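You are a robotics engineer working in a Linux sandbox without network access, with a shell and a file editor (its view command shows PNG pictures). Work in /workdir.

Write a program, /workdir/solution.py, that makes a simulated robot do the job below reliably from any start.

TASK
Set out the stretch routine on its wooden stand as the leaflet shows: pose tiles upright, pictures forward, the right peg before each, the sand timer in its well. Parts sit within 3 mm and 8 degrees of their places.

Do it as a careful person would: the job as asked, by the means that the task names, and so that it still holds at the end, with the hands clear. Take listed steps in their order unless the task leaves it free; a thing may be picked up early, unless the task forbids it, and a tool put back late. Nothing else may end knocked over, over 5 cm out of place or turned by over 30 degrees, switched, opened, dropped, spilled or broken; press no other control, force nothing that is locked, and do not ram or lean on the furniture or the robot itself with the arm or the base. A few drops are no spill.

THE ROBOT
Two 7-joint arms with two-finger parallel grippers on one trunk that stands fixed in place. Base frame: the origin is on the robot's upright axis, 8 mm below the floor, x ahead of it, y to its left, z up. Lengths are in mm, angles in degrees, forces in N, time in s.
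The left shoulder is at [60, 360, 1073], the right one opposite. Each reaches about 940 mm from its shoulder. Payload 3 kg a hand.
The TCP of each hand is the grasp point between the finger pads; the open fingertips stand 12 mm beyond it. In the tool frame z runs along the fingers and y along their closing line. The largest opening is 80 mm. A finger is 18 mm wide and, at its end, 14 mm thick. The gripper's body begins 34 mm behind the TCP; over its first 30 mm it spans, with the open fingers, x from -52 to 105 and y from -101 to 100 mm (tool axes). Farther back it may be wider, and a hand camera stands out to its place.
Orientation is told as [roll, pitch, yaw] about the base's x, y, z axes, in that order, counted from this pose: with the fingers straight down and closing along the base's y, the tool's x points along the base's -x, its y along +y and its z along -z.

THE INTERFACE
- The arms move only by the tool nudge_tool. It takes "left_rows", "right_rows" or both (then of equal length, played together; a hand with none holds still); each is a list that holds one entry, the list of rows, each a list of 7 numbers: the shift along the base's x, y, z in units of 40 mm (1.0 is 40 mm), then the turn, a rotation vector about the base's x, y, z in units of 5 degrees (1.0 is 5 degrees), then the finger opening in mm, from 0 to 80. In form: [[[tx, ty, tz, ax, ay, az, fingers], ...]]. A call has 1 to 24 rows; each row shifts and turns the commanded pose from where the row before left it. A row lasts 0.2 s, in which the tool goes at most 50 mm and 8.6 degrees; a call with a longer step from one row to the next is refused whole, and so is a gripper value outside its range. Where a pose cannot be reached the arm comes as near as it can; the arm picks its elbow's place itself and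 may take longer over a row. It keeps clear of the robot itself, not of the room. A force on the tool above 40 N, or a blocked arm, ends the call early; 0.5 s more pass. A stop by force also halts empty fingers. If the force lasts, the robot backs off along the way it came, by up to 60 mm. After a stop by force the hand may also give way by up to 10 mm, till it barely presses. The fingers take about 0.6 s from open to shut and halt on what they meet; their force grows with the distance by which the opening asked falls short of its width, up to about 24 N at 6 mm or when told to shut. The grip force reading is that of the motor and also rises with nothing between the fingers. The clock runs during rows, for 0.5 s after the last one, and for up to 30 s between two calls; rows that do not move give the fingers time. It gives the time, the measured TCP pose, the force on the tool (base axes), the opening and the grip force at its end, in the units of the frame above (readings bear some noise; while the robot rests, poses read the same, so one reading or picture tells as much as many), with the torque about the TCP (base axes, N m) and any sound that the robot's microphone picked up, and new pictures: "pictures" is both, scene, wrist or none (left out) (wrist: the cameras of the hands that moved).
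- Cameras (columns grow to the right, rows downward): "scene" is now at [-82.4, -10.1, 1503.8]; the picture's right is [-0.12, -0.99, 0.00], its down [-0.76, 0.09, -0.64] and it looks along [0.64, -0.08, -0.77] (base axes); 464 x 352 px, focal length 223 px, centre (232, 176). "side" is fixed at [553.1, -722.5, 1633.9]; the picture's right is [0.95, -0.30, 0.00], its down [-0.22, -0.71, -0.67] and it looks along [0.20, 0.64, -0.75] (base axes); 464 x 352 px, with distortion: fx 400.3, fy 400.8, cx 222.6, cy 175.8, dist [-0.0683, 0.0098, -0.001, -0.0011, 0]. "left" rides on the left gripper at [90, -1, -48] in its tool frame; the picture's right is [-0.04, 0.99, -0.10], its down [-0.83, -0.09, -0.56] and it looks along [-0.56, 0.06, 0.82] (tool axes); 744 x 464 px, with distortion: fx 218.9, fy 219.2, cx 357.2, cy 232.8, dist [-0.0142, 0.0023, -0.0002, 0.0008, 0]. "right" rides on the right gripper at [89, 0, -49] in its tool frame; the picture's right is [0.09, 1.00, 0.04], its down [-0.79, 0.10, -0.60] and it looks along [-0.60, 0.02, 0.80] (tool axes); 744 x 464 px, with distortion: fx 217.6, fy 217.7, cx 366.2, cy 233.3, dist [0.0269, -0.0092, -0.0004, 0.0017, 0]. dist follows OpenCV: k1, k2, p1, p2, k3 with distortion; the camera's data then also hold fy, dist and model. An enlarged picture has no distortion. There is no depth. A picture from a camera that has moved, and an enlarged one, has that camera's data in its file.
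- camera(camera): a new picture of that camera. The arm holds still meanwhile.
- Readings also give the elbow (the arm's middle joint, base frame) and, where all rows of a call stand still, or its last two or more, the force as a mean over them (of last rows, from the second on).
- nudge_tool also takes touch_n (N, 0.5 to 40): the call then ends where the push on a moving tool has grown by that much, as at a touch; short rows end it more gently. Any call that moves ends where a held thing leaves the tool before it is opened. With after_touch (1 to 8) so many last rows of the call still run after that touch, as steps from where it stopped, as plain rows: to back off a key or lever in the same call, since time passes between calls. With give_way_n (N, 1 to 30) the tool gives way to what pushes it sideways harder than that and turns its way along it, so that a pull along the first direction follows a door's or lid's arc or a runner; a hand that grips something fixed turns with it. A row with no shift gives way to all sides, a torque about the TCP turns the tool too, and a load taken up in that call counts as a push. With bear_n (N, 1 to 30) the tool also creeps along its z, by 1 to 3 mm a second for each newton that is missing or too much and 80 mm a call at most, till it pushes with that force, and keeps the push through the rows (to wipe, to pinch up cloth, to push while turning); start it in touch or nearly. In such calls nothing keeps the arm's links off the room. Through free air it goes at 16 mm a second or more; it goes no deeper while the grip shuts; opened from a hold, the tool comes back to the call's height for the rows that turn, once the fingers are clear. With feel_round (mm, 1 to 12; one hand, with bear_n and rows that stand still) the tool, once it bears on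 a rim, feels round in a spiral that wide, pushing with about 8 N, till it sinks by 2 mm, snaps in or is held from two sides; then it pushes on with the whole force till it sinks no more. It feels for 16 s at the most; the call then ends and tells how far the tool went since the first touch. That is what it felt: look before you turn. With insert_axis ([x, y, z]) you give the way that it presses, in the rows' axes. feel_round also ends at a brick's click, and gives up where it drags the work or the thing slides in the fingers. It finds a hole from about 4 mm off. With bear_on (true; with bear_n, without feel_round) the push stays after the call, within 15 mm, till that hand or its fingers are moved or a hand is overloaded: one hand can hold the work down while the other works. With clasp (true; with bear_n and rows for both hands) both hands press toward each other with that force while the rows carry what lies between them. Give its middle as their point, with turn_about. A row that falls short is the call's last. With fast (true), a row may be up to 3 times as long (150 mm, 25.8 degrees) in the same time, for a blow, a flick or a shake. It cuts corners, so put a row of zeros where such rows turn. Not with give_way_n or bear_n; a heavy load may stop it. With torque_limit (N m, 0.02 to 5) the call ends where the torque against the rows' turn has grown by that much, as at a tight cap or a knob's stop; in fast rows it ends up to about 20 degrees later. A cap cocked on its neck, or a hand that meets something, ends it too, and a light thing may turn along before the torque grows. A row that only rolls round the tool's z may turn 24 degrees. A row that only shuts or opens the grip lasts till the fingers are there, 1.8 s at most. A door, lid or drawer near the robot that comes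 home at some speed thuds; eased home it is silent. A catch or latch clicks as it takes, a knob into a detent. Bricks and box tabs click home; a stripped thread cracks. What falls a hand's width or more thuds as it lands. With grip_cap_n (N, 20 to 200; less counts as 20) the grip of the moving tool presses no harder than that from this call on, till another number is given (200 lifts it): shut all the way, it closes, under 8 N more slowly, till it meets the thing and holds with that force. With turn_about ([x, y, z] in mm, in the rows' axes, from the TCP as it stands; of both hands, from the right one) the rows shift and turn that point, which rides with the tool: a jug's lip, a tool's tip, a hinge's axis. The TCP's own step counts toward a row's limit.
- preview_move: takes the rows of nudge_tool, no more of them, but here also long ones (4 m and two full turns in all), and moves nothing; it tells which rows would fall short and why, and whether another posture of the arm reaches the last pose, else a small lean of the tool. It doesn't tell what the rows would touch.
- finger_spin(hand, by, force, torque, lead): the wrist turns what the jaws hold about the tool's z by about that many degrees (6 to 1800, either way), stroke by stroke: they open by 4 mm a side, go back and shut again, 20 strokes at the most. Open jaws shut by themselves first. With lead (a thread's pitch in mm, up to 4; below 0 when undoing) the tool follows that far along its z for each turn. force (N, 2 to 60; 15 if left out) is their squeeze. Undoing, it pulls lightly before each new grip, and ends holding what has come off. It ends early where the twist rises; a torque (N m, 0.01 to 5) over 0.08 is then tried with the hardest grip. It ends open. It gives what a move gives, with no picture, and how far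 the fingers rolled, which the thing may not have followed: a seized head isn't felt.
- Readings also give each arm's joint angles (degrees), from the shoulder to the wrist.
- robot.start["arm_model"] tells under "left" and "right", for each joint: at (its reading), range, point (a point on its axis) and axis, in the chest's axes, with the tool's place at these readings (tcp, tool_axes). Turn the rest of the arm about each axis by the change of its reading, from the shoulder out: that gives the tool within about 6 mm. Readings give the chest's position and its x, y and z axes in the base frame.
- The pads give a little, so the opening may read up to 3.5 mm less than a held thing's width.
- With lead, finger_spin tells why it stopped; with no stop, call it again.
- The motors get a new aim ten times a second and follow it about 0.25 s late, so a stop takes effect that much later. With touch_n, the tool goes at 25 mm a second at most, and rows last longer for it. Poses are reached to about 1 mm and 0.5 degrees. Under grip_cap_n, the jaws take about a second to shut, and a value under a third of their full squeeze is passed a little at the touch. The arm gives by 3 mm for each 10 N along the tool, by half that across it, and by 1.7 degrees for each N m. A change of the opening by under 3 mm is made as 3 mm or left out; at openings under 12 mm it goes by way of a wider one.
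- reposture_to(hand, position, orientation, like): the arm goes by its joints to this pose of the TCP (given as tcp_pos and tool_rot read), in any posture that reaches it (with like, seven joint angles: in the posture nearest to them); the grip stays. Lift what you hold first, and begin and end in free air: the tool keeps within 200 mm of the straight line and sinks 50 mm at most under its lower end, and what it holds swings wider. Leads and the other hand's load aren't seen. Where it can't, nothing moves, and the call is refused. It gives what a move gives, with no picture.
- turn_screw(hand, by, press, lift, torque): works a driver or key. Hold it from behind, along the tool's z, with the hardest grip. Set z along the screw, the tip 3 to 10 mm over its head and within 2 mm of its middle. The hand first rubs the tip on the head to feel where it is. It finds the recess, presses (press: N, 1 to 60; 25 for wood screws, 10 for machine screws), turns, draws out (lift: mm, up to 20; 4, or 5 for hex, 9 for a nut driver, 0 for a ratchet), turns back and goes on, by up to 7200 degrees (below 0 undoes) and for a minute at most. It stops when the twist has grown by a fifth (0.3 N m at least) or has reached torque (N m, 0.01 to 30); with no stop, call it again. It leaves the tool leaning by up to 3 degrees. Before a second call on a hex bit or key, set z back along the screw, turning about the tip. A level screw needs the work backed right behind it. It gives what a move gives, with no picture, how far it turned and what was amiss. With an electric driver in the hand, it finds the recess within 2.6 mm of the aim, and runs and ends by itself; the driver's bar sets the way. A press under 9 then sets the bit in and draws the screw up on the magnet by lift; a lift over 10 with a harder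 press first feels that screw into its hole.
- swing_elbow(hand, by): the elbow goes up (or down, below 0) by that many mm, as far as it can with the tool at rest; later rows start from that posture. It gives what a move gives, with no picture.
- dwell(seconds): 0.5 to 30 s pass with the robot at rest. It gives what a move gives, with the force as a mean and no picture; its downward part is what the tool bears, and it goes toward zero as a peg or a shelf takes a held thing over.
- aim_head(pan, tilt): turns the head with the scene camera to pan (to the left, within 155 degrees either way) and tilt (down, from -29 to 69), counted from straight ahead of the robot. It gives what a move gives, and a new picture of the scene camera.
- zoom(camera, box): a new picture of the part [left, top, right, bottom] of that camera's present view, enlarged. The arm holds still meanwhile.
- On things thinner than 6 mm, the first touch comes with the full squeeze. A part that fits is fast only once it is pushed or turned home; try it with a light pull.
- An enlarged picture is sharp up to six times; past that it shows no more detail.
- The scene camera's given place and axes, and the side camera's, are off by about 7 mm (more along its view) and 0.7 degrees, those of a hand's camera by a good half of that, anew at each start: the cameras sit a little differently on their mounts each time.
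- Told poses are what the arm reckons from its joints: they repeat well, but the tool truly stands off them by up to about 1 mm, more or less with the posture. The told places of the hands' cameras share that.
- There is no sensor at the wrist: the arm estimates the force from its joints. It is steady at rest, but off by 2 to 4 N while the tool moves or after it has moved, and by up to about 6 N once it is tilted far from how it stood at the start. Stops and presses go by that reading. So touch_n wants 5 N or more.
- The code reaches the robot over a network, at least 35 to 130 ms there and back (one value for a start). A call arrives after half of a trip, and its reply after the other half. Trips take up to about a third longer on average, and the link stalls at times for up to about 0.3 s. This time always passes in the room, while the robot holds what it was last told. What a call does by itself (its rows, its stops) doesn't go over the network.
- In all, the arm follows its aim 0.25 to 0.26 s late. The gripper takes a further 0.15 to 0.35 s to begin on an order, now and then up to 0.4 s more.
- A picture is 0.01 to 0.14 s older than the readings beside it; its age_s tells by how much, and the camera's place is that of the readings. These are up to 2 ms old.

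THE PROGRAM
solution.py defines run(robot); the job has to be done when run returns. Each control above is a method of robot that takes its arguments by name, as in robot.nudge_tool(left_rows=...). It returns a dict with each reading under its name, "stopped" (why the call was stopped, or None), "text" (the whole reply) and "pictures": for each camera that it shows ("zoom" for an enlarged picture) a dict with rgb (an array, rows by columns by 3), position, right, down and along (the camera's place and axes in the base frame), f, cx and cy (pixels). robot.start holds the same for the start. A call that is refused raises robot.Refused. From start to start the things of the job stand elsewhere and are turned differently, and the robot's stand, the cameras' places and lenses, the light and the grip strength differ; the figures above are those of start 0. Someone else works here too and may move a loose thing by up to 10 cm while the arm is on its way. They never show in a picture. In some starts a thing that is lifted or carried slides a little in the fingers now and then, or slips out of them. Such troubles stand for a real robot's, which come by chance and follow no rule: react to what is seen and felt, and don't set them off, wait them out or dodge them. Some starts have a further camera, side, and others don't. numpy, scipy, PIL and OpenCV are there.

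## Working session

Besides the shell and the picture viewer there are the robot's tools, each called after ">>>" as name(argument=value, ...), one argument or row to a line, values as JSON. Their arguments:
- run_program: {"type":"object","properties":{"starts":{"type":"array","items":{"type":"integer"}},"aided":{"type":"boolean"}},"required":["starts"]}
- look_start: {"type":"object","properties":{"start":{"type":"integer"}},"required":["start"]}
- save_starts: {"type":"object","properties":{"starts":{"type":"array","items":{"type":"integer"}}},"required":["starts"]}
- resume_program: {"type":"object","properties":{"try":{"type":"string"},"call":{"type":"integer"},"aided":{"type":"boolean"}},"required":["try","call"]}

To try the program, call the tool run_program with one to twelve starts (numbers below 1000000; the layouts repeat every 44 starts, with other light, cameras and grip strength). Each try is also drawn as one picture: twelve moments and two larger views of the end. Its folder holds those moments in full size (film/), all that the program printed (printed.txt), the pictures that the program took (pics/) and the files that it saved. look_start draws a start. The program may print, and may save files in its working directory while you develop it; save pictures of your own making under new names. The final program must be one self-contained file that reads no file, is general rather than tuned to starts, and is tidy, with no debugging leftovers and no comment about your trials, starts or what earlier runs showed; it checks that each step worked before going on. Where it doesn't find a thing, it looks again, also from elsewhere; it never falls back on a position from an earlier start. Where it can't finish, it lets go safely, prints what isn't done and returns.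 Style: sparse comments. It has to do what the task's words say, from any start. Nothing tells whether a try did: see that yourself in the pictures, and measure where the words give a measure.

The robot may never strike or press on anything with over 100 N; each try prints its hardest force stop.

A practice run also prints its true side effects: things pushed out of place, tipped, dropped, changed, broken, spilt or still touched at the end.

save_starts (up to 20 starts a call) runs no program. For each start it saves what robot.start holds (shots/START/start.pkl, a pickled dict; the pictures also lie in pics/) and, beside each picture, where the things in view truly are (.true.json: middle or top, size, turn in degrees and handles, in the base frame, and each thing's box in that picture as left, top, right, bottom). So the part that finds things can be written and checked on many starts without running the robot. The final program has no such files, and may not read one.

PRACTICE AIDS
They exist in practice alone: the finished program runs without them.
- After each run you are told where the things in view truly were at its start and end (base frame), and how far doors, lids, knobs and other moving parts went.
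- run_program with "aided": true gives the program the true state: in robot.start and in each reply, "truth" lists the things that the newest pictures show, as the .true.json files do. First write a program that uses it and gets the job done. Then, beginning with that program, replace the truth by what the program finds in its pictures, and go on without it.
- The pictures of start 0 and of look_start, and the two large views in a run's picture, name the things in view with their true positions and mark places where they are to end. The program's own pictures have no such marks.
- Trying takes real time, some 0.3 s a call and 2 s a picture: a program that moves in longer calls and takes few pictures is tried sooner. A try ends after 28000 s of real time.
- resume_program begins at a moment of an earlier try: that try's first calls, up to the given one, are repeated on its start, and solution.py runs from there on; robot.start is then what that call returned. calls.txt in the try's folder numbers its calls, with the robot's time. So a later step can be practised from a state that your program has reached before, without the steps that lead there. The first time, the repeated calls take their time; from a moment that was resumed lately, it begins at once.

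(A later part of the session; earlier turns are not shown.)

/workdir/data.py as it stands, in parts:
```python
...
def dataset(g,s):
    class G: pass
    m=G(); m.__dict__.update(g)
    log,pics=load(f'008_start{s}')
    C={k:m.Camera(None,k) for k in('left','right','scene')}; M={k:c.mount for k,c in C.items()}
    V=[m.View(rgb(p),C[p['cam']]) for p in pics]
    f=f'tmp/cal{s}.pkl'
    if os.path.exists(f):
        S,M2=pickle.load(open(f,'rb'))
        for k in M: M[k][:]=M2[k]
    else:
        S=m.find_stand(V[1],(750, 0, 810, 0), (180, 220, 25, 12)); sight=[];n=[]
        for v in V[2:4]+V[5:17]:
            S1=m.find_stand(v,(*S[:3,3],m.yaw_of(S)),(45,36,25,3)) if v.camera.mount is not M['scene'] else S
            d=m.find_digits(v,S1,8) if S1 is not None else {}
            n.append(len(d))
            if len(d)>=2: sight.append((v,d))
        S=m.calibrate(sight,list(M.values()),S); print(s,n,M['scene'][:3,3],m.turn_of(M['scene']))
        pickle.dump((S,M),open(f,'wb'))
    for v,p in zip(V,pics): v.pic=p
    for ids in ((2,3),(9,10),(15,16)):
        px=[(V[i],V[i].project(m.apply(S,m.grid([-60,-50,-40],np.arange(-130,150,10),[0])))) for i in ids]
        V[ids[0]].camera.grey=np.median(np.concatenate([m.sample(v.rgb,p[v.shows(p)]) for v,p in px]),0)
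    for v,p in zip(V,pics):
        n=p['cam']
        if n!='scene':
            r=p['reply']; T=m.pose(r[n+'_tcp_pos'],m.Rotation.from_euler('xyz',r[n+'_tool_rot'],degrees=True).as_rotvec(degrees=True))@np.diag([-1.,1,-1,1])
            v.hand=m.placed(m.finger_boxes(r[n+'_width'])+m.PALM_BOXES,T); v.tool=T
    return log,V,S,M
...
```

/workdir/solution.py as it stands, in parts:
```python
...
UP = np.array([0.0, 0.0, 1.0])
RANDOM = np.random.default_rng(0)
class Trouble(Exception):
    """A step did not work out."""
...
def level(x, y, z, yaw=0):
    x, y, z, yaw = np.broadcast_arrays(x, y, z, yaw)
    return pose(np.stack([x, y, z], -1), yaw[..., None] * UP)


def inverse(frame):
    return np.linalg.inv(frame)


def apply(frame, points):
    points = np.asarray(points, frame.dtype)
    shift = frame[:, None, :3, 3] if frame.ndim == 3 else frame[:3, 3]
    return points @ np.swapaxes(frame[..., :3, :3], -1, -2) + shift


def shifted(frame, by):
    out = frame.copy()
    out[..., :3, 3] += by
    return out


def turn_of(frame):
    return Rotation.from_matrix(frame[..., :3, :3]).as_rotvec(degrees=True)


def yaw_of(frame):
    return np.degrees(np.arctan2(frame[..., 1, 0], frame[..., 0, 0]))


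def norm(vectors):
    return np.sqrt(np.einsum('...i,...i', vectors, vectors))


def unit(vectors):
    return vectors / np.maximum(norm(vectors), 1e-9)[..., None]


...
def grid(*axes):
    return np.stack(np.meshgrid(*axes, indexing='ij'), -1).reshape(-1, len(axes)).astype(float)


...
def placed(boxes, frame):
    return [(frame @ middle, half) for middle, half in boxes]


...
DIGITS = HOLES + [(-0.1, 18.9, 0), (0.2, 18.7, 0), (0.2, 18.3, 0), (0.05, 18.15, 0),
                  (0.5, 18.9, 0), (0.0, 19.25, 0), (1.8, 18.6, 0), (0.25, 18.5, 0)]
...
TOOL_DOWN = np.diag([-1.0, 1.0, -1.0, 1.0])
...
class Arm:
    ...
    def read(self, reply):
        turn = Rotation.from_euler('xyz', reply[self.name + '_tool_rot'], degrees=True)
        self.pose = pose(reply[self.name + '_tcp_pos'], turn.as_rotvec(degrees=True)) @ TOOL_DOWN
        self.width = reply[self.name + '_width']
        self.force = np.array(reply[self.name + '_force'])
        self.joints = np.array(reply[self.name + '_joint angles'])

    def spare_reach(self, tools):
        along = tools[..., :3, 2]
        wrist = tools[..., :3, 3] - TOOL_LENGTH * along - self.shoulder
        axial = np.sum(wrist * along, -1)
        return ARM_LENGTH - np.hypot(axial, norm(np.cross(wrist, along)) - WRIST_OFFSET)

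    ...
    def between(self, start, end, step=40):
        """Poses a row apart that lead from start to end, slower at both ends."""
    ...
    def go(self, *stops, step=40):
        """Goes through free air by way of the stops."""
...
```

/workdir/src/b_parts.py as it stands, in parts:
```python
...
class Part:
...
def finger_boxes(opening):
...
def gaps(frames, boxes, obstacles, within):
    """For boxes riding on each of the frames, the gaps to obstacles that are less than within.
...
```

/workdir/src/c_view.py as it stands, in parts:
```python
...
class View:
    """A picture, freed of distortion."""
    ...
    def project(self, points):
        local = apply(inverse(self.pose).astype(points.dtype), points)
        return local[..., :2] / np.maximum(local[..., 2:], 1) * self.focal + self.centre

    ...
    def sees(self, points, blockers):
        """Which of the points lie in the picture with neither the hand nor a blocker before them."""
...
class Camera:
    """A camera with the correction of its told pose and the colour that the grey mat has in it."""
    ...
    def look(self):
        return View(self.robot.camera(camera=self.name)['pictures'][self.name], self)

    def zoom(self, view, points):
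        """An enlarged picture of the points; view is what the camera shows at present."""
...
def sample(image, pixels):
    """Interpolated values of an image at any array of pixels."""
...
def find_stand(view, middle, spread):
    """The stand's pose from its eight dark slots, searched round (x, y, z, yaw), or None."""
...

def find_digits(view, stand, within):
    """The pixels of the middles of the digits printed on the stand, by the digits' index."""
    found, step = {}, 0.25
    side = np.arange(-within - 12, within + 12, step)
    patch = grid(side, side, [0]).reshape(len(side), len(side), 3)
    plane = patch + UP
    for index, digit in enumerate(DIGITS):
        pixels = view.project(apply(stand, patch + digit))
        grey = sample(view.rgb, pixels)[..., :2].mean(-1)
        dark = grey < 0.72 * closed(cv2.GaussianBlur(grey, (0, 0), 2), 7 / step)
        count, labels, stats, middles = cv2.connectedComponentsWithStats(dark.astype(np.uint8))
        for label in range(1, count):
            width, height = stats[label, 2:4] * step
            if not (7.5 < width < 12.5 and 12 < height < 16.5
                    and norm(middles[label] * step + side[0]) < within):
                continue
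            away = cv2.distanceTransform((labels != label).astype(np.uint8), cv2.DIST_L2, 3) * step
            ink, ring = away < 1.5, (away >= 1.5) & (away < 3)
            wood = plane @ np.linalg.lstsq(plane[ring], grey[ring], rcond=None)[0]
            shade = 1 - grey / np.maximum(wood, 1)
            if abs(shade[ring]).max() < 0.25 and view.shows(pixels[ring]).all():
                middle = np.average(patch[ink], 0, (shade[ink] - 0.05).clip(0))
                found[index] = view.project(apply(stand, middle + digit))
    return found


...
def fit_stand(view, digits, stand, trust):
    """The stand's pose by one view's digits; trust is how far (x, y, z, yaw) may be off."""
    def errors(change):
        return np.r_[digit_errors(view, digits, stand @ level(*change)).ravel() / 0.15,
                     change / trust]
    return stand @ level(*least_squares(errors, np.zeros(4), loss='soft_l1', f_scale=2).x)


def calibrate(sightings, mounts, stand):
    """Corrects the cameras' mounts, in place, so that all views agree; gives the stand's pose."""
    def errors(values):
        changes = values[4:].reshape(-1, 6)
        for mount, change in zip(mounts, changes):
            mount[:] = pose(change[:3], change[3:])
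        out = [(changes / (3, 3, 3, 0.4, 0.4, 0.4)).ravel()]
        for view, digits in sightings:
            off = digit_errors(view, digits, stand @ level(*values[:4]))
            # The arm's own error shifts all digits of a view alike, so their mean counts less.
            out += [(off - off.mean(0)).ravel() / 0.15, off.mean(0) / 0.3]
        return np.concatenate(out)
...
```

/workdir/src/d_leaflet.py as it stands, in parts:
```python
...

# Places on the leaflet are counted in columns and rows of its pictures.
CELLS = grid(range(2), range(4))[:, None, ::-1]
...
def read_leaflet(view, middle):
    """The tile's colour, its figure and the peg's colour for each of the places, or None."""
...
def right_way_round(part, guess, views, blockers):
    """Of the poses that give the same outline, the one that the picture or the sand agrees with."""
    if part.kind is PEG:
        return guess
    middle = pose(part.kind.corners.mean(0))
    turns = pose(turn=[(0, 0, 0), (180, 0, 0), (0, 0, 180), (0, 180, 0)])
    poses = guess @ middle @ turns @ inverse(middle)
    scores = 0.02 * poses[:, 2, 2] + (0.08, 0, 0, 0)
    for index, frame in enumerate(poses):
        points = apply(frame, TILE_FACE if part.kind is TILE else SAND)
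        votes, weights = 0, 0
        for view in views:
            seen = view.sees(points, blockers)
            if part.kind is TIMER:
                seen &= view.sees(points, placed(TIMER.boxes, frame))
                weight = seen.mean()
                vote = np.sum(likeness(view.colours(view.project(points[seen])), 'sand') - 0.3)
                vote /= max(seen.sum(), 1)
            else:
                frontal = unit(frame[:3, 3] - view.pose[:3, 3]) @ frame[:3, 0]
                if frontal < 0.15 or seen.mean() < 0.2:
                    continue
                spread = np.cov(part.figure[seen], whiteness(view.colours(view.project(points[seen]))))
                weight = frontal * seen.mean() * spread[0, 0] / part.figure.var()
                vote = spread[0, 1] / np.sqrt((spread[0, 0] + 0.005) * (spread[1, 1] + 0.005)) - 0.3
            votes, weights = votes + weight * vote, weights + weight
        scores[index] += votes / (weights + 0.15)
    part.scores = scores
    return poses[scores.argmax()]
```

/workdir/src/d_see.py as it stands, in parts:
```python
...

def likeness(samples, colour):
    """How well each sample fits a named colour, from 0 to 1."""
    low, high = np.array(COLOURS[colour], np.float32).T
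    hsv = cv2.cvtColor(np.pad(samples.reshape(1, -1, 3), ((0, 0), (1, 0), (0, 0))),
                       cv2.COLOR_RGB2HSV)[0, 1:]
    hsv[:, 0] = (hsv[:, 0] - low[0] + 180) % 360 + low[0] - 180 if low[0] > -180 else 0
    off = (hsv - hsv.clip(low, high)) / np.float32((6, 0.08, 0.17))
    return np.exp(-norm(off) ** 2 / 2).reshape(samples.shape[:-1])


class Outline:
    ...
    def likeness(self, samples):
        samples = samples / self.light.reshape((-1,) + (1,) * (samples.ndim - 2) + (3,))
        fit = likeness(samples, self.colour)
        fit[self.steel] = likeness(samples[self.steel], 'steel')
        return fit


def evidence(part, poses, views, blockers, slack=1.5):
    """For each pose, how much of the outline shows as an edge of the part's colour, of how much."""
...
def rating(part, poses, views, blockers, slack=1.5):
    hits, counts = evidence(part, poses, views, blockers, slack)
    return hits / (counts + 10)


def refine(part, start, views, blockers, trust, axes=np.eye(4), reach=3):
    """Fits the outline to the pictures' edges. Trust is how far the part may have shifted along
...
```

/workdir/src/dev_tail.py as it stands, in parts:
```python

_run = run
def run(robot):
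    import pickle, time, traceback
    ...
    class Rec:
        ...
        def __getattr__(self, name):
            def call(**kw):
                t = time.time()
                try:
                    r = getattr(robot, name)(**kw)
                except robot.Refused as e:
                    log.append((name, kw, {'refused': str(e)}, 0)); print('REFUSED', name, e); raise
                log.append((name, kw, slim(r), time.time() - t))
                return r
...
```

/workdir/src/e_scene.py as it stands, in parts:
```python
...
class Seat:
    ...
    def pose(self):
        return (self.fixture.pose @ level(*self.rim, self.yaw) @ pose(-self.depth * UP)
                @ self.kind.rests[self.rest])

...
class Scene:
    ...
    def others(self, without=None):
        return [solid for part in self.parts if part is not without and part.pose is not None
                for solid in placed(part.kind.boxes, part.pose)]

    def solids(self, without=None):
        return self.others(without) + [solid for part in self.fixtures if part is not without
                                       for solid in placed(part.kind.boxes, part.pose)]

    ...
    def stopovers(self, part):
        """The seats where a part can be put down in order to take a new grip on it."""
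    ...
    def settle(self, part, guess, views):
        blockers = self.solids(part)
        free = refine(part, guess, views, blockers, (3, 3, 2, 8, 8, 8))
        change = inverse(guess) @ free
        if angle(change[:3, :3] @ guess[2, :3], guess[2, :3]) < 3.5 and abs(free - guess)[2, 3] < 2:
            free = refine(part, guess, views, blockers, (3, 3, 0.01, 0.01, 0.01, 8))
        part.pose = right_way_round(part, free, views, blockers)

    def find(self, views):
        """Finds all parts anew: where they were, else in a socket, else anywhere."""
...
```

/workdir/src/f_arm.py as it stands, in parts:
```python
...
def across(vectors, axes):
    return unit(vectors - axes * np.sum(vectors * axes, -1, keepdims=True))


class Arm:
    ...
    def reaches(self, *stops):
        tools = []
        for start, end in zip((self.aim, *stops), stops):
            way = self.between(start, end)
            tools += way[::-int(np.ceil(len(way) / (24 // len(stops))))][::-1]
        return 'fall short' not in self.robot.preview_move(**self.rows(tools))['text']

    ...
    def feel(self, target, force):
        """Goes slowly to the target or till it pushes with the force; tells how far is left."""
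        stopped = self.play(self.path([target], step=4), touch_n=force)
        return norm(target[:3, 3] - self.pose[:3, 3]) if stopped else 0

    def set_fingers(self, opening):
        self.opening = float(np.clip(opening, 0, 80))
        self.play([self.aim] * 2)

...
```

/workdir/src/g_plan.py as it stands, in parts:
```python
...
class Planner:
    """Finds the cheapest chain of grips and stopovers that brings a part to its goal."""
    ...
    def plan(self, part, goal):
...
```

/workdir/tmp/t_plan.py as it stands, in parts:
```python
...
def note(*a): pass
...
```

```bash
cd /workdir && python - <<'EOF'
s=open('src/c_view.py').read()
s=s.replace("def find_digits(view, stand, within):","def find_digits(view, stand, blockers, within=8):")
s=s.replace("""    for index, digit in enumerate(DIGITS):
        pixels""","""    surroundings = apply(stand, (DIGITS[:, None] + grid((-7, 0, 7), (-5, 0, 5), [0])).reshape(-1, 3))
    for index in np.nonzero(view.sees(surroundings, blockers).reshape(8, -1).all(1))[0]:
        digit = DIGITS[index]
        pixels""")
open('src/c_view.py','w').write(s)
s=open('src/d_leaflet.py').read()
s=s.replace("    part.scores = scores\n","    note('round', str(part), scores)\n")
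open('src/d_leaflet.py','w').write(s)
s=open('data.py').read()
s=s.replace("find_digits(v,S1,8)","find_digits(v,S1,[])")
open('data.py','w').write(s)
EOF
cat > src/h_job.py <<'EOF'


# ---------------------------------------------------------------- the job

# Where the left hand takes pictures from (the right one mirrored): x, y, z, lean and twist.
CALIBRATION_POSTS = [(50, 0, 140, 15, 0), (0, 70, 140, 25, -90), (-20, 0, 140, 10, -180),
                     (30, 0, 135, 50, -180)]
SURVEY_POSTS = [(110, 140, 150, 30, -180), (-40, 60, 150, 30, -180), (-140, 190, 150, 30, -180)]
SEATED = (2.5, 6)


class Job:
    def __init__(self, robot):
        self.robot = robot
        self.arms = [Arm(robot, name) for name in ('left', 'right')]
        self.head = Camera(robot, 'scene')
        self.scene = self.planner = None
        self.goals = {}

    # Moving about

    def way(self, arm, start, end, held=None, part=None):
        """Stops that lead up from start, across above everything in between, and down to end."""
        boxes = finger_boxes(max(arm.opening, arm.width)) + PALM_BOXES + CAMERA_BOXES
        boxes += placed(part.kind.boxes, held) if part else []
        obstacles = self.scene.obstacles(part) if self.scene else []
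        for height in max(start[2, 3], end[2, 3]) + np.arange(0, 200, 8):
            first, last = (shifted(tool, (height - tool[2, 3]) * UP) for tool in (start, end))
            if not len(gaps(np.array([first] + arm.between(first, last, 15)), boxes, obstacles, 10)[0]):
                break
        return first, last, end

    def travel(self, arm, target):
        arm.go(*self.way(arm, arm.aim, target, arm.held, arm.part))

    def park(self, but=None):
        for arm in self.arms:
            if arm is not but and abs(arm.aim - arm.rest).max() > 3:
                self.travel(arm, arm.rest)

    def look_from(self, arm, frame, post):
        x, y, z, lean, twist = post
        tool = frame @ pose((x, y * arm.side, z), (0, -lean, 0)) @ level(0, 0, 0, twist * arm.side)
        while arm.spare_reach(tool @ TOOL_DOWN) < 25:
            tool = shifted(tool, 5 * across(arm.shoulder - tool[:3, 3], UP))
        self.park(but=arm)
        self.travel(arm, tool @ TOOL_DOWN)
        return arm.look()

    # Looking things over

    def find_stand_by_head(self):
        for pan, tilt in ((0, 40), (0, 50), (18, 40), (-18, 40)):
            wide = View(self.robot.aim_head(pan=pan, tilt=tilt)['pictures']['scene'], self.head)
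            middle = np.array([750, 10 * pan, 810])
            view = self.head.zoom(wide, middle + grid((-150, 300), (-400, 400), [20]))
            stand = find_stand(view, (*middle, 0), (180, 220, 25, 12))
            if stand is not None:
                return stand
        raise Trouble('the stand is not to be seen')

    def head_views(self, frame):
        self.park()
        wide = self.head.look()
        return [self.head.zoom(wide, apply(frame, grid((-160, 150), (-10 * side, 340 * side), (0, 70))))
                for side in (1, -1)]

    def calibrate_cameras(self):
        self.park()
        stand = self.find_stand_by_head()
        views = self.head_views(stand)
        sightings = [(view, find_digits(view, stand, [])) for view in views]
        for arm, post in itertools.product(self.arms, CALIBRATION_POSTS):
            views.append(self.look_from(arm, stand, post))
            seen = find_stand(views[-1], (*stand[:3, 3], yaw_of(stand)), (45, 36, 25, 3))
            if seen is not None:
                sightings.append((views[-1], find_digits(views[-1], seen, [])))
        cameras = [self.head] + [arm.camera for arm in self.arms]
        stand = calibrate(sightings, [camera.mount for camera in cameras], stand)
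        bare = apply(stand, grid((-60, -50, -40), np.arange(-130, 150, 10), [0]))
        for camera in cameras:
            camera.grey = np.median(np.concatenate(
                [sample(view.rgb, view.project(bare[view.sees(bare, placed(STAND.boxes, stand))]))
                 for view in views if view.camera is camera]), axis=0)
        note('calibrated', stand, {c.name: (c.mount, c.grey) for c in cameras}, [len(d) for _, d in sightings])
        self.scene = Scene(stand)
        self.planner = Planner(self.scene, self.arms)

    def leaflet_views(self):
        mat = self.scene.mat.pose
        self.park()
        for spread in (270, 420):
            yield self.head.zoom(self.head.look(), apply(mat, grid((250, 450), (-spread, spread), (0, 280))))
        for arm in self.arms:
            yield self.look_from(arm, mat, (0, 0, 170, 25, 0))

    def read_routine(self):
        for view in self.leaflet_views():
            routine = read_leaflet(view, apply(self.scene.mat.pose, (350, 0, 130)))
            if routine:
                tiles = [Part(TILE, colour, figure=figure) for colour, figure, _ in routine]
                pegs, timer = [Part(PEG, colour) for _, _, colour in routine], [Part(TIMER, 'white')]
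                self.scene.parts = tiles + timer + pegs
                self.goals = {seat: part.colour for parts in (tiles, pegs, timer)
                              for seat, part in zip(self.scene.sockets[parts[0].kind], parts)}
                return
        raise Trouble('the leaflet cannot be read')

    def survey(self, scatter=0):
        """Takes pictures from all round and finds everything in them anew."""
        scene = self.scene
        views = [self.look_from(arm, scene.mat.pose, post + scatter * RANDOM.uniform(-1, 1, 5) * (1, 1, 0, 0, 0))
                 for arm in sorted(self.arms, key=lambda arm: -arm.aim[0, 3]) for post in SURVEY_POSTS]
        views += self.head_views(scene.mat.pose)
        sightings = [(view, find_digits(view, scene.stand.pose, scene.others(), 25)) for view in views]
        scene.move(scene.stand, calibrate(sightings, [], scene.stand.pose))
        scene.find(views)
        for fixture in scene.racks + [scene.strip]:
            fixture.pose = refine(fixture, fixture.pose, views, scene.solids(fixture), ON_A_TOP)
        note('survey', [(str(p), p.pose) for p in scene.parts + scene.fixtures])

    def is_there(self, part, at, view):
        """False only where the view shows enough of the place to tell that the part is not there."""
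        near = pose(grid(*[(0, -1.5, 1.5)] * 2, [0])) @ at
        hits, counts = evidence(part, near, [view], self.scene.solids(part))
        note('there', str(part), hits.max(), counts[0])
        return hits.max() >= 0.35 * (counts[0] - 5)

    # Taking and putting

    def take(self, move):
        arm, part = move.arm, move.part
        grip = inverse(part.pose) @ move.tool
        top = apply(part.pose, part.kind.corners)[:, 2].max()
        rise = across(UP, move.tool[:3, 1]) * (top + 27 - move.tool[2, 3])
        _, seat, spin = self.planner.put(arm, part, inverse(grip), move.width, move.onward)
        self.park(but=arm)
        arm.opening = min(move.width + FINGER_PLAY, 80)
        stops = [shifted(move.tool, rise), move.tool, seat.pose @ spin @ grip]
        if not arm.reaches(*stops):
            self.planner.mishaps.append((arm, stops[2 if arm.reaches(*stops[:2]) else 1], np.inf))
            note('unreachable')
            return False
        self.travel(arm, stops[0])
        view = arm.look()
        if not self.is_there(part, part.pose, view):
            raise Trouble(f'the {part} is not where it was')
        for other in self.scene.parts: other is part or other.pose is None or self.is_there(other, other.pose, view)  # dev
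        turnable = part.kind is TILE or abs(part.pose[2, 2]) < 0.9
        part.pose = refine(part, part.pose, [view], self.scene.solids(part),
                           (2, 2, 0.2, 0.2, 0.2, 3 if turnable else 0.01))
        note('seen', str(part), part.pose)
        tool = part.pose @ grip
        arm.go(shifted(tool, rise - 8 * unit(rise)))
        short = arm.feel(tool, 8)
        if short > 3:
            arm.go(shifted(arm.aim, rise))
            raise Trouble(f'the hand met something on its way to the {part}')
        if short:
            arm.go(shifted(arm.pose, UP))
        arm.set_fingers(move.width - 10)
        note('gripped', str(part), short, arm.width, arm.force)
        if not -4 < arm.width - move.width < 2:
            arm.set_fingers(move.width + FINGER_PLAY)
            arm.go(shifted(arm.aim, rise), step=8)
            raise Trouble(f'the fingers did not get hold of the {part}')
        arm.part, arm.held = part, inverse(arm.pose) @ part.pose
        arm.held[1, 3] -= apply(arm.held, grip[:3, 3])[1]
        part.pose = None
        arm.go(shifted(arm.aim, 22 * UP), step=7)
        return True

    def check_hold(self, arm, view):
        """Measures how the part sits between the fingers."""
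        part, blockers = arm.part, self.scene.solids()
        if part.kind is PEG:
            view = arm.camera.zoom(view, apply(arm.pose @ arm.held, grid((-16, 16), (-16, 16), (-8, 42))))
        slides = grid(np.arange(-6, 7, 1.5), [0], np.arange(-9, 13, 1.5), [0], np.arange(-32, 33, 2), [0])
        poses = arm.pose @ pose(slides[:, :3], slides[:, 3:]) @ arm.held
        size = norm(slides * (1, 1, 1, 0.5, 0.5, 0.5))
        scores = rating(part, poses, [view], blockers, slack=1) - 0.03 * np.sqrt(size)
        seen = refine(part, poses[scores.argmax()], [view], blockers, (1.5, 0.5, 1.5, 0.7, 2, 0.7),
                      axes=arm.pose, reach=1.5)
        note('hold', str(part), seen, arm.pose @ arm.held, scores.max(), slides[scores.argmax()])
        arm.held = inverse(arm.pose) @ seen

    def check_seat(self, seat, view, load):
        """Measures where the seat's fixture stands, by the same picture as the part in the hand."""
        scene, fixture = self.scene, seat.fixture
        blockers = scene.solids(fixture) + load
        if fixture is scene.stand:
            digits = find_digits(view, fixture.pose, blockers)
            note('digits', list(digits))
            if len(digits) >= 2:
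                scene.move(fixture, fit_stand(view, digits, fixture.pose, (2, 2, 0.7, 0.5)))
        elif seat.depth:
            scene.move(fixture, refine(fixture, fixture.pose, [view], blockers, ON_A_TOP))
        note('seat', str(fixture), fixture.pose)

    def line_up(self, arm, seat, spin):
        """Brings the part to just above its seat; gives the tool's pose that seats it."""
        rise = (seat.depth + 6) * UP
        for _ in range(4):
            view = arm.look()
            self.check_hold(arm, view)
            self.check_seat(seat, view, placed(arm.part.kind.boxes, arm.pose @ arm.held))
            tool = seat.pose @ spin @ inverse(arm.held)
            off = inverse(arm.pose) @ shifted(tool, rise)
            height = max(arm.pose[2, 3] - tool[2, 3], rise[2])
            arm.go(shifted(tool, height * UP), shifted(tool, rise), step=15)
            if norm(off[:3, 3]) < 3 and norm(turn_of(off)) < 3:
                break
        return tool

    def put(self, move):
        arm, part, onward = move.arm, move.part, move.onward
        for _ in range(8):
            cost, seat, spin = self.planner.put(arm, part, arm.held, move.width, onward)
            if np.isfinite(cost):
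                above = shifted(seat.pose @ spin @ inverse(arm.held), (seat.depth + 14) * UP)
                arm.go(*self.way(arm, arm.aim, above, arm.held, part)[:2])
                tool = self.line_up(arm, seat, spin)
                short = arm.feel(tool, 12 if seat.depth else 7)
                self.check_hold(arm, arm.look())
                misfit = seat.misfit(arm.pose @ arm.held)
                note('put', str(part), short, misfit, arm.force)
                if short < 3 and (misfit < (4, 8)).all():
                    return self.let_go(arm, move.width, seat.pose @ spin)
                arm.go(shifted(arm.aim, (seat.depth + 8 - short) * UP), step=7)
                self.planner.mishaps.append((arm, tool, 0.7))
            onward = self.planner.onward(part, move.goal, self.scene.stopovers(part))[0]
        raise Trouble(f'the {part} does not go into its place')

    def let_go(self, arm, width, at):
        arm.set_fingers(width + FINGER_PLAY)
        arm.part.pose, arm.part, arm.held = at, None, None
        arm.go(shifted(arm.aim, 30 * UP), step=10)

    # The whole

    def holder(self, goal):
        """The part that sits rightly in a goal, if any."""
        for part in self.scene.parts:
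            if (part.kind is goal.kind and part.colour == self.goals[goal] and part.pose is not None
                    and (goal.misfit(part.pose) < SEATED).all()):
                return part
        return None

    def next_move(self):
        holders = {goal: self.holder(goal) for goal in self.goals}
        loose = [part for part in self.scene.parts
                 if part.pose is not None and part not in holders.values()]
        best = None
        for goal, colour in self.goals.items():
            for part in loose:
                if not holders[goal] and part.kind is goal.kind and part.colour == colour:
                    move = self.planner.plan(part, goal)
                    if move and (not best or move.cost < best.cost):
                        best = move
            if best and best.cost < 6.5:
                break
        return best

    def set_out(self):
        self.calibrate_cameras()
        self.read_routine()
        idle = 0
        for _ in range(25):
            self.survey(scatter=20 * idle)
            if all(self.holder(goal) for goal in self.goals) or idle == 3:
                return
            idle += 1
            while move := self.next_move():
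                idle = 0
                note('move', str(move.part), move.cost, move.arm.name, move.width, move.tool, str(move.seat.fixture), move.seat.pose)
                try:
                    if self.take(move):
                        self.put(move)
                except Trouble as trouble:
                    print(trouble)
                    note('trouble', str(trouble))
                    self.planner.mishaps.append((move.arm, move.tool, 0.5))
                    if move.arm.part and move.arm.width > move.width - 4:
                        raise
                    move.arm.part = move.arm.held = None
                    break


def run(robot):
    job = Job(robot)
    try:
        job.set_out()
    except (Trouble, robot.Refused) as trouble:
        print(trouble)
    for goal, colour in job.goals.items():
        if not job.holder(goal):
            print(f'not done: the {colour} {goal.kind.name} is not in its place')
EOF
python - <<'EOF'
s=open('/workdir/src/d_see.py').read()
s=s.replace("def likeness(samples","ON_A_TOP = (3, 3, 0.01, 0.01, 0.01, 5)\n\n\ndef likeness(samples",1)
open('/workdir/src/d_see.py','w').write(s)
s=open('/workdir/src/e_scene.py').read()
s=s.replace("(3, 3, 0.01, 0.01, 0.01, 8)","ON_A_TOP")
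open('/workdir/src/e_scene.py','w').write(s)
s=open('/workdir/src/c_view.py').read()
s=s.replace("""    def errors(values):
        changes""","""    sightings = [(view, digits) for view, digits in sightings if len(digits) >= 2]

    def errors(values):
        changes""").replace("out = [(changes / (3, 3, 3, 0.4, 0.4, 0.4)).ravel()]","out = [values[:4] / 100, (changes / (4, 4, 4, 0.4, 0.4, 0.4)).ravel()]")
open('/workdir/src/c_view.py','w').write(s)
s=open('/workdir/src/dev_tail.py').read()
s=s.replace("_run = run\n","NOTES = []\ndef note(*a):\n    import copy\n    NOTES.append((len(LOG) - 1,) + copy.deepcopy(a))\n_run = run\n")
s=s.replace("                t = time.time()\n","                t = time.time()\n                if len(log) > 1500: raise RuntimeError('too many calls')\n")
open('/workdir/src/dev_tail.py','w').write(s)
EOF
cat > build.py <<'EOF'
import sys,re
ORDER='a_base b_parts c_view d_see d_leaflet e_scene f_arm g_plan h_job'.split()
if __name__=='__main__':
    s=''.join(open(f'src/{f}.py').read() for f in ORDER)
    if sys.argv[1:]==['final']:
        s=''.join(l for l in s.splitlines(True) if not l.strip().startswith('note(') and not l.rstrip().endswith('# dev'))
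    else:
        s+=''.join(open(f).read() for f in sys.argv[1:])+open('src/dev_tail.py').read()
    compile(s,'s','exec'); open('solution.py','w').write(s); print(len(s.splitlines()),'lines')
EOF
python build.py
```

```text
1346 lines
```

>>> run_program(
  starts=[4,9],
  aided=true,
)

```text
start 4: the program ran to its end; ended at 475 s after 268 calls; force stops 0; side effects: rt right twist is still touched; picture: runs/009_start4/film.png
truly, at the start (base frame, mm): cobra pose tile middle [811.0, -140.0, 843.0], turned 96.0 degrees; left twist pose tile middle [823.0, 367.0, 843.0], turned 96.0 degrees; right twist pose tile middle [638.0, 349.0, 843.0], turned 96.0 degrees; half plank pose tile middle [750.0, -147.0, 843.0], turned 96.0 degrees; child pose tile middle [688.0, -153.0, 843.0], turned -84.0 degrees; down dog pose tile middle [761.0, 361.0, 843.0], turned 96.0 degrees; tall kneeling pose tile middle [700.0, 355.0, 843.0], turned 96.0 degrees; side bend pose tile middle [873.0, -134.0, 843.0], turned -84.0 degrees; breath peg middle [640.0, 201.0, 825.0], turned 153.0 degrees; breath peg middle [636.0, 243.0, 825.0], turned -153.0 degrees; breath peg middle [661.0, -8.0, 825.0], turned 84.0 degrees; breath peg middle [649.0, 118.0, 825.0], turned 60.0 degrees; breath peg middle [653.0, 76.0, 825.0], turned 31.0 degrees; breath peg middle [665.0, -49.0, 825.0], turned -40.0 degrees; breath peg middle [657.0, 34.0, 825.0], turned -162.0 degrees; breath peg middle [645.0, 159.0, 825.0], turned -53.0 degrees
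truly, at the end (base frame, mm): cobra pose tile middle [801.0, 34.0, 848.0], turned 96.0 degrees; left twist pose tile middle [850.0, 187.0, 876.0], turned -85.0 degrees; right twist pose tile middle [798.0, 109.0, 874.0], turned -84.0 degrees; half plank pose tile middle [750.0, -147.0, 843.0], turned 96.0 degrees; child pose tile middle [688.0, -153.0, 843.0], turned -84.0 degrees; down dog pose tile middle [761.0, 361.0, 843.0], turned 96.0 degrees; tall kneeling pose tile middle [700.0, 355.0, 843.0], turned 96.0 degrees; side bend pose tile middle [873.0, -134.0, 843.0], turned -84.0 degrees; breath peg middle [641.0, 201.0, 825.0], turned 153.0 degrees; breath peg middle [636.0, 243.0, 825.0], turned -153.0 degrees; breath peg middle [661.0, -8.0, 825.0], turned 84.0 degrees; breath peg middle [649.0, 118.0, 825.0], turned 60.0 degrees; breath peg middle [653.0, 76.0, 825.0], turned 31.0 degrees; breath peg middle [666.0, -49.0, 825.0], turned -40.0 degrees; breath peg middle [657.0, 34.0, 825.0], turned -162.0 degrees; breath peg middle [645.0, 159.0, 825.0], turned -53.0 degrees
the left arm did not get there: out of reach
the left arm did not get there: out of reach
the left arm did not get there: out of reach
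the yellow tile does not go into its place
the yellow tile does not go into its place
not done: the pink tile is not in its place
not done: the yellow tile is not in its place
not done: the green tile is not in its place
not done: the teal tile is not in its place
not done: the blue tile is not in its place
not done: the purple tile is not in its place
not done: the grey tile is not in its place
not done: the red peg is not in its place
not done: the white peg is not in its place
not done: the white peg is not in its place
not done: the black peg is not in its place
not done: the black peg is not in its place
not done: the red peg is not in its place
not done: the white peg is not in its place
not done: the red peg is not in its place
not done: the white sand timer is not in its place
real 447 in calls 416 cpu 33

start 9: the program ran to its end; ended at 580 s after 351 calls; force stops 0; side effects: rt tall kneeling is still touched; picture: runs/009_start9/film.png
truly, at the start (base frame, mm): cobra pose tile middle [598.0, -235.0, 853.0], turned -94.0 degrees; left twist pose tile middle [698.0, 263.0, 853.0], turned -94.0 degrees; right twist pose tile middle [722.0, -244.0, 853.0], turned -94.0 degrees; half plank pose tile middle [574.0, 272.0, 853.0], turned -94.0 degrees; child pose tile middle [660.0, -240.0, 853.0], turned -94.0 degrees; down dog pose tile middle [760.0, 258.0, 853.0], turned -94.0 degrees; tall kneeling pose tile middle [636.0, 268.0, 853.0], turned -94.0 degrees; side bend pose tile middle [537.0, -230.0, 853.0], turned -94.0 degrees; breath peg middle [551.0, 126.0, 835.0], turned -94.0 degrees; breath peg middle [545.0, 43.0, 835.0], turned -94.0 degrees; breath peg middle [536.0, -83.0, 835.0], turned -94.0 degrees; breath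 peg middle [556.0, 210.0, 831.0], turned 163.0 degrees; breath peg middle [539.0, -41.0, 835.0], turned -94.0 degrees; breath peg middle [532.0, -125.0, 835.0], turned -94.0 degrees; breath peg middle [548.0, 85.0, 835.0], turned -94.0 degrees; breath peg middle [579.0, 0.0, 821.0], turned 84.0 degrees
truly, at the end (base frame, mm): cobra pose tile middle [761.0, 150.0, 886.0], turned -94.0 degrees; left twist pose tile middle [755.0, 77.0, 886.0], turned -94.0 degrees; right twist pose tile middle [750.0, 4.0, 886.0], turned -94.0 degrees; half plank pose tile middle [744.0, -70.0, 886.0], turned -94.0 degrees; child pose tile middle [697.0, 155.0, 858.0], turned -94.0 degrees; down dog pose tile middle [691.0, 82.0, 858.0], turned -94.0 degrees; tall kneeling pose tile middle [690.0, 8.0, 884.0], turned -94.0 degrees; side bend pose tile middle [537.0, -230.0, 853.0], turned -94.0 degrees; breath peg middle [551.0, 127.0, 835.0], turned -94.0 degrees; breath peg middle [545.0, 43.0, 835.0], turned -94.0 degrees; breath peg middle [536.0, -83.0, 835.0], turned -94.0 degrees; breath peg middle [556.0, 210.0, 831.0], turned 163.0 degrees; breath peg middle [539.0, -41.0, 835.0], turned -94.0 degrees; breath peg middle [532.0, -125.0, 835.0], turned -94.0 degrees; breath peg middle [548.0, 85.0, 835.0], turned -94.0 degrees; breath peg middle [579.0, 0.0, 821.0], turned 84.0 degrees
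the purple tile does not go into its place
the purple tile does not go into its place
not done: the purple tile is not in its place
not done: the grey tile is not in its place
not done: the red peg is not in its place
not done: the white peg is not in its place
not done: the white peg is not in its place
not done: the black peg is not in its place
not done: the black peg is not in its place
not done: the red peg is not in its place
not done: the white peg is not in its place
not done: the red peg is not in its place
not done: the white sand timer is not in its place
real 619 in calls 570 cpu 52
```

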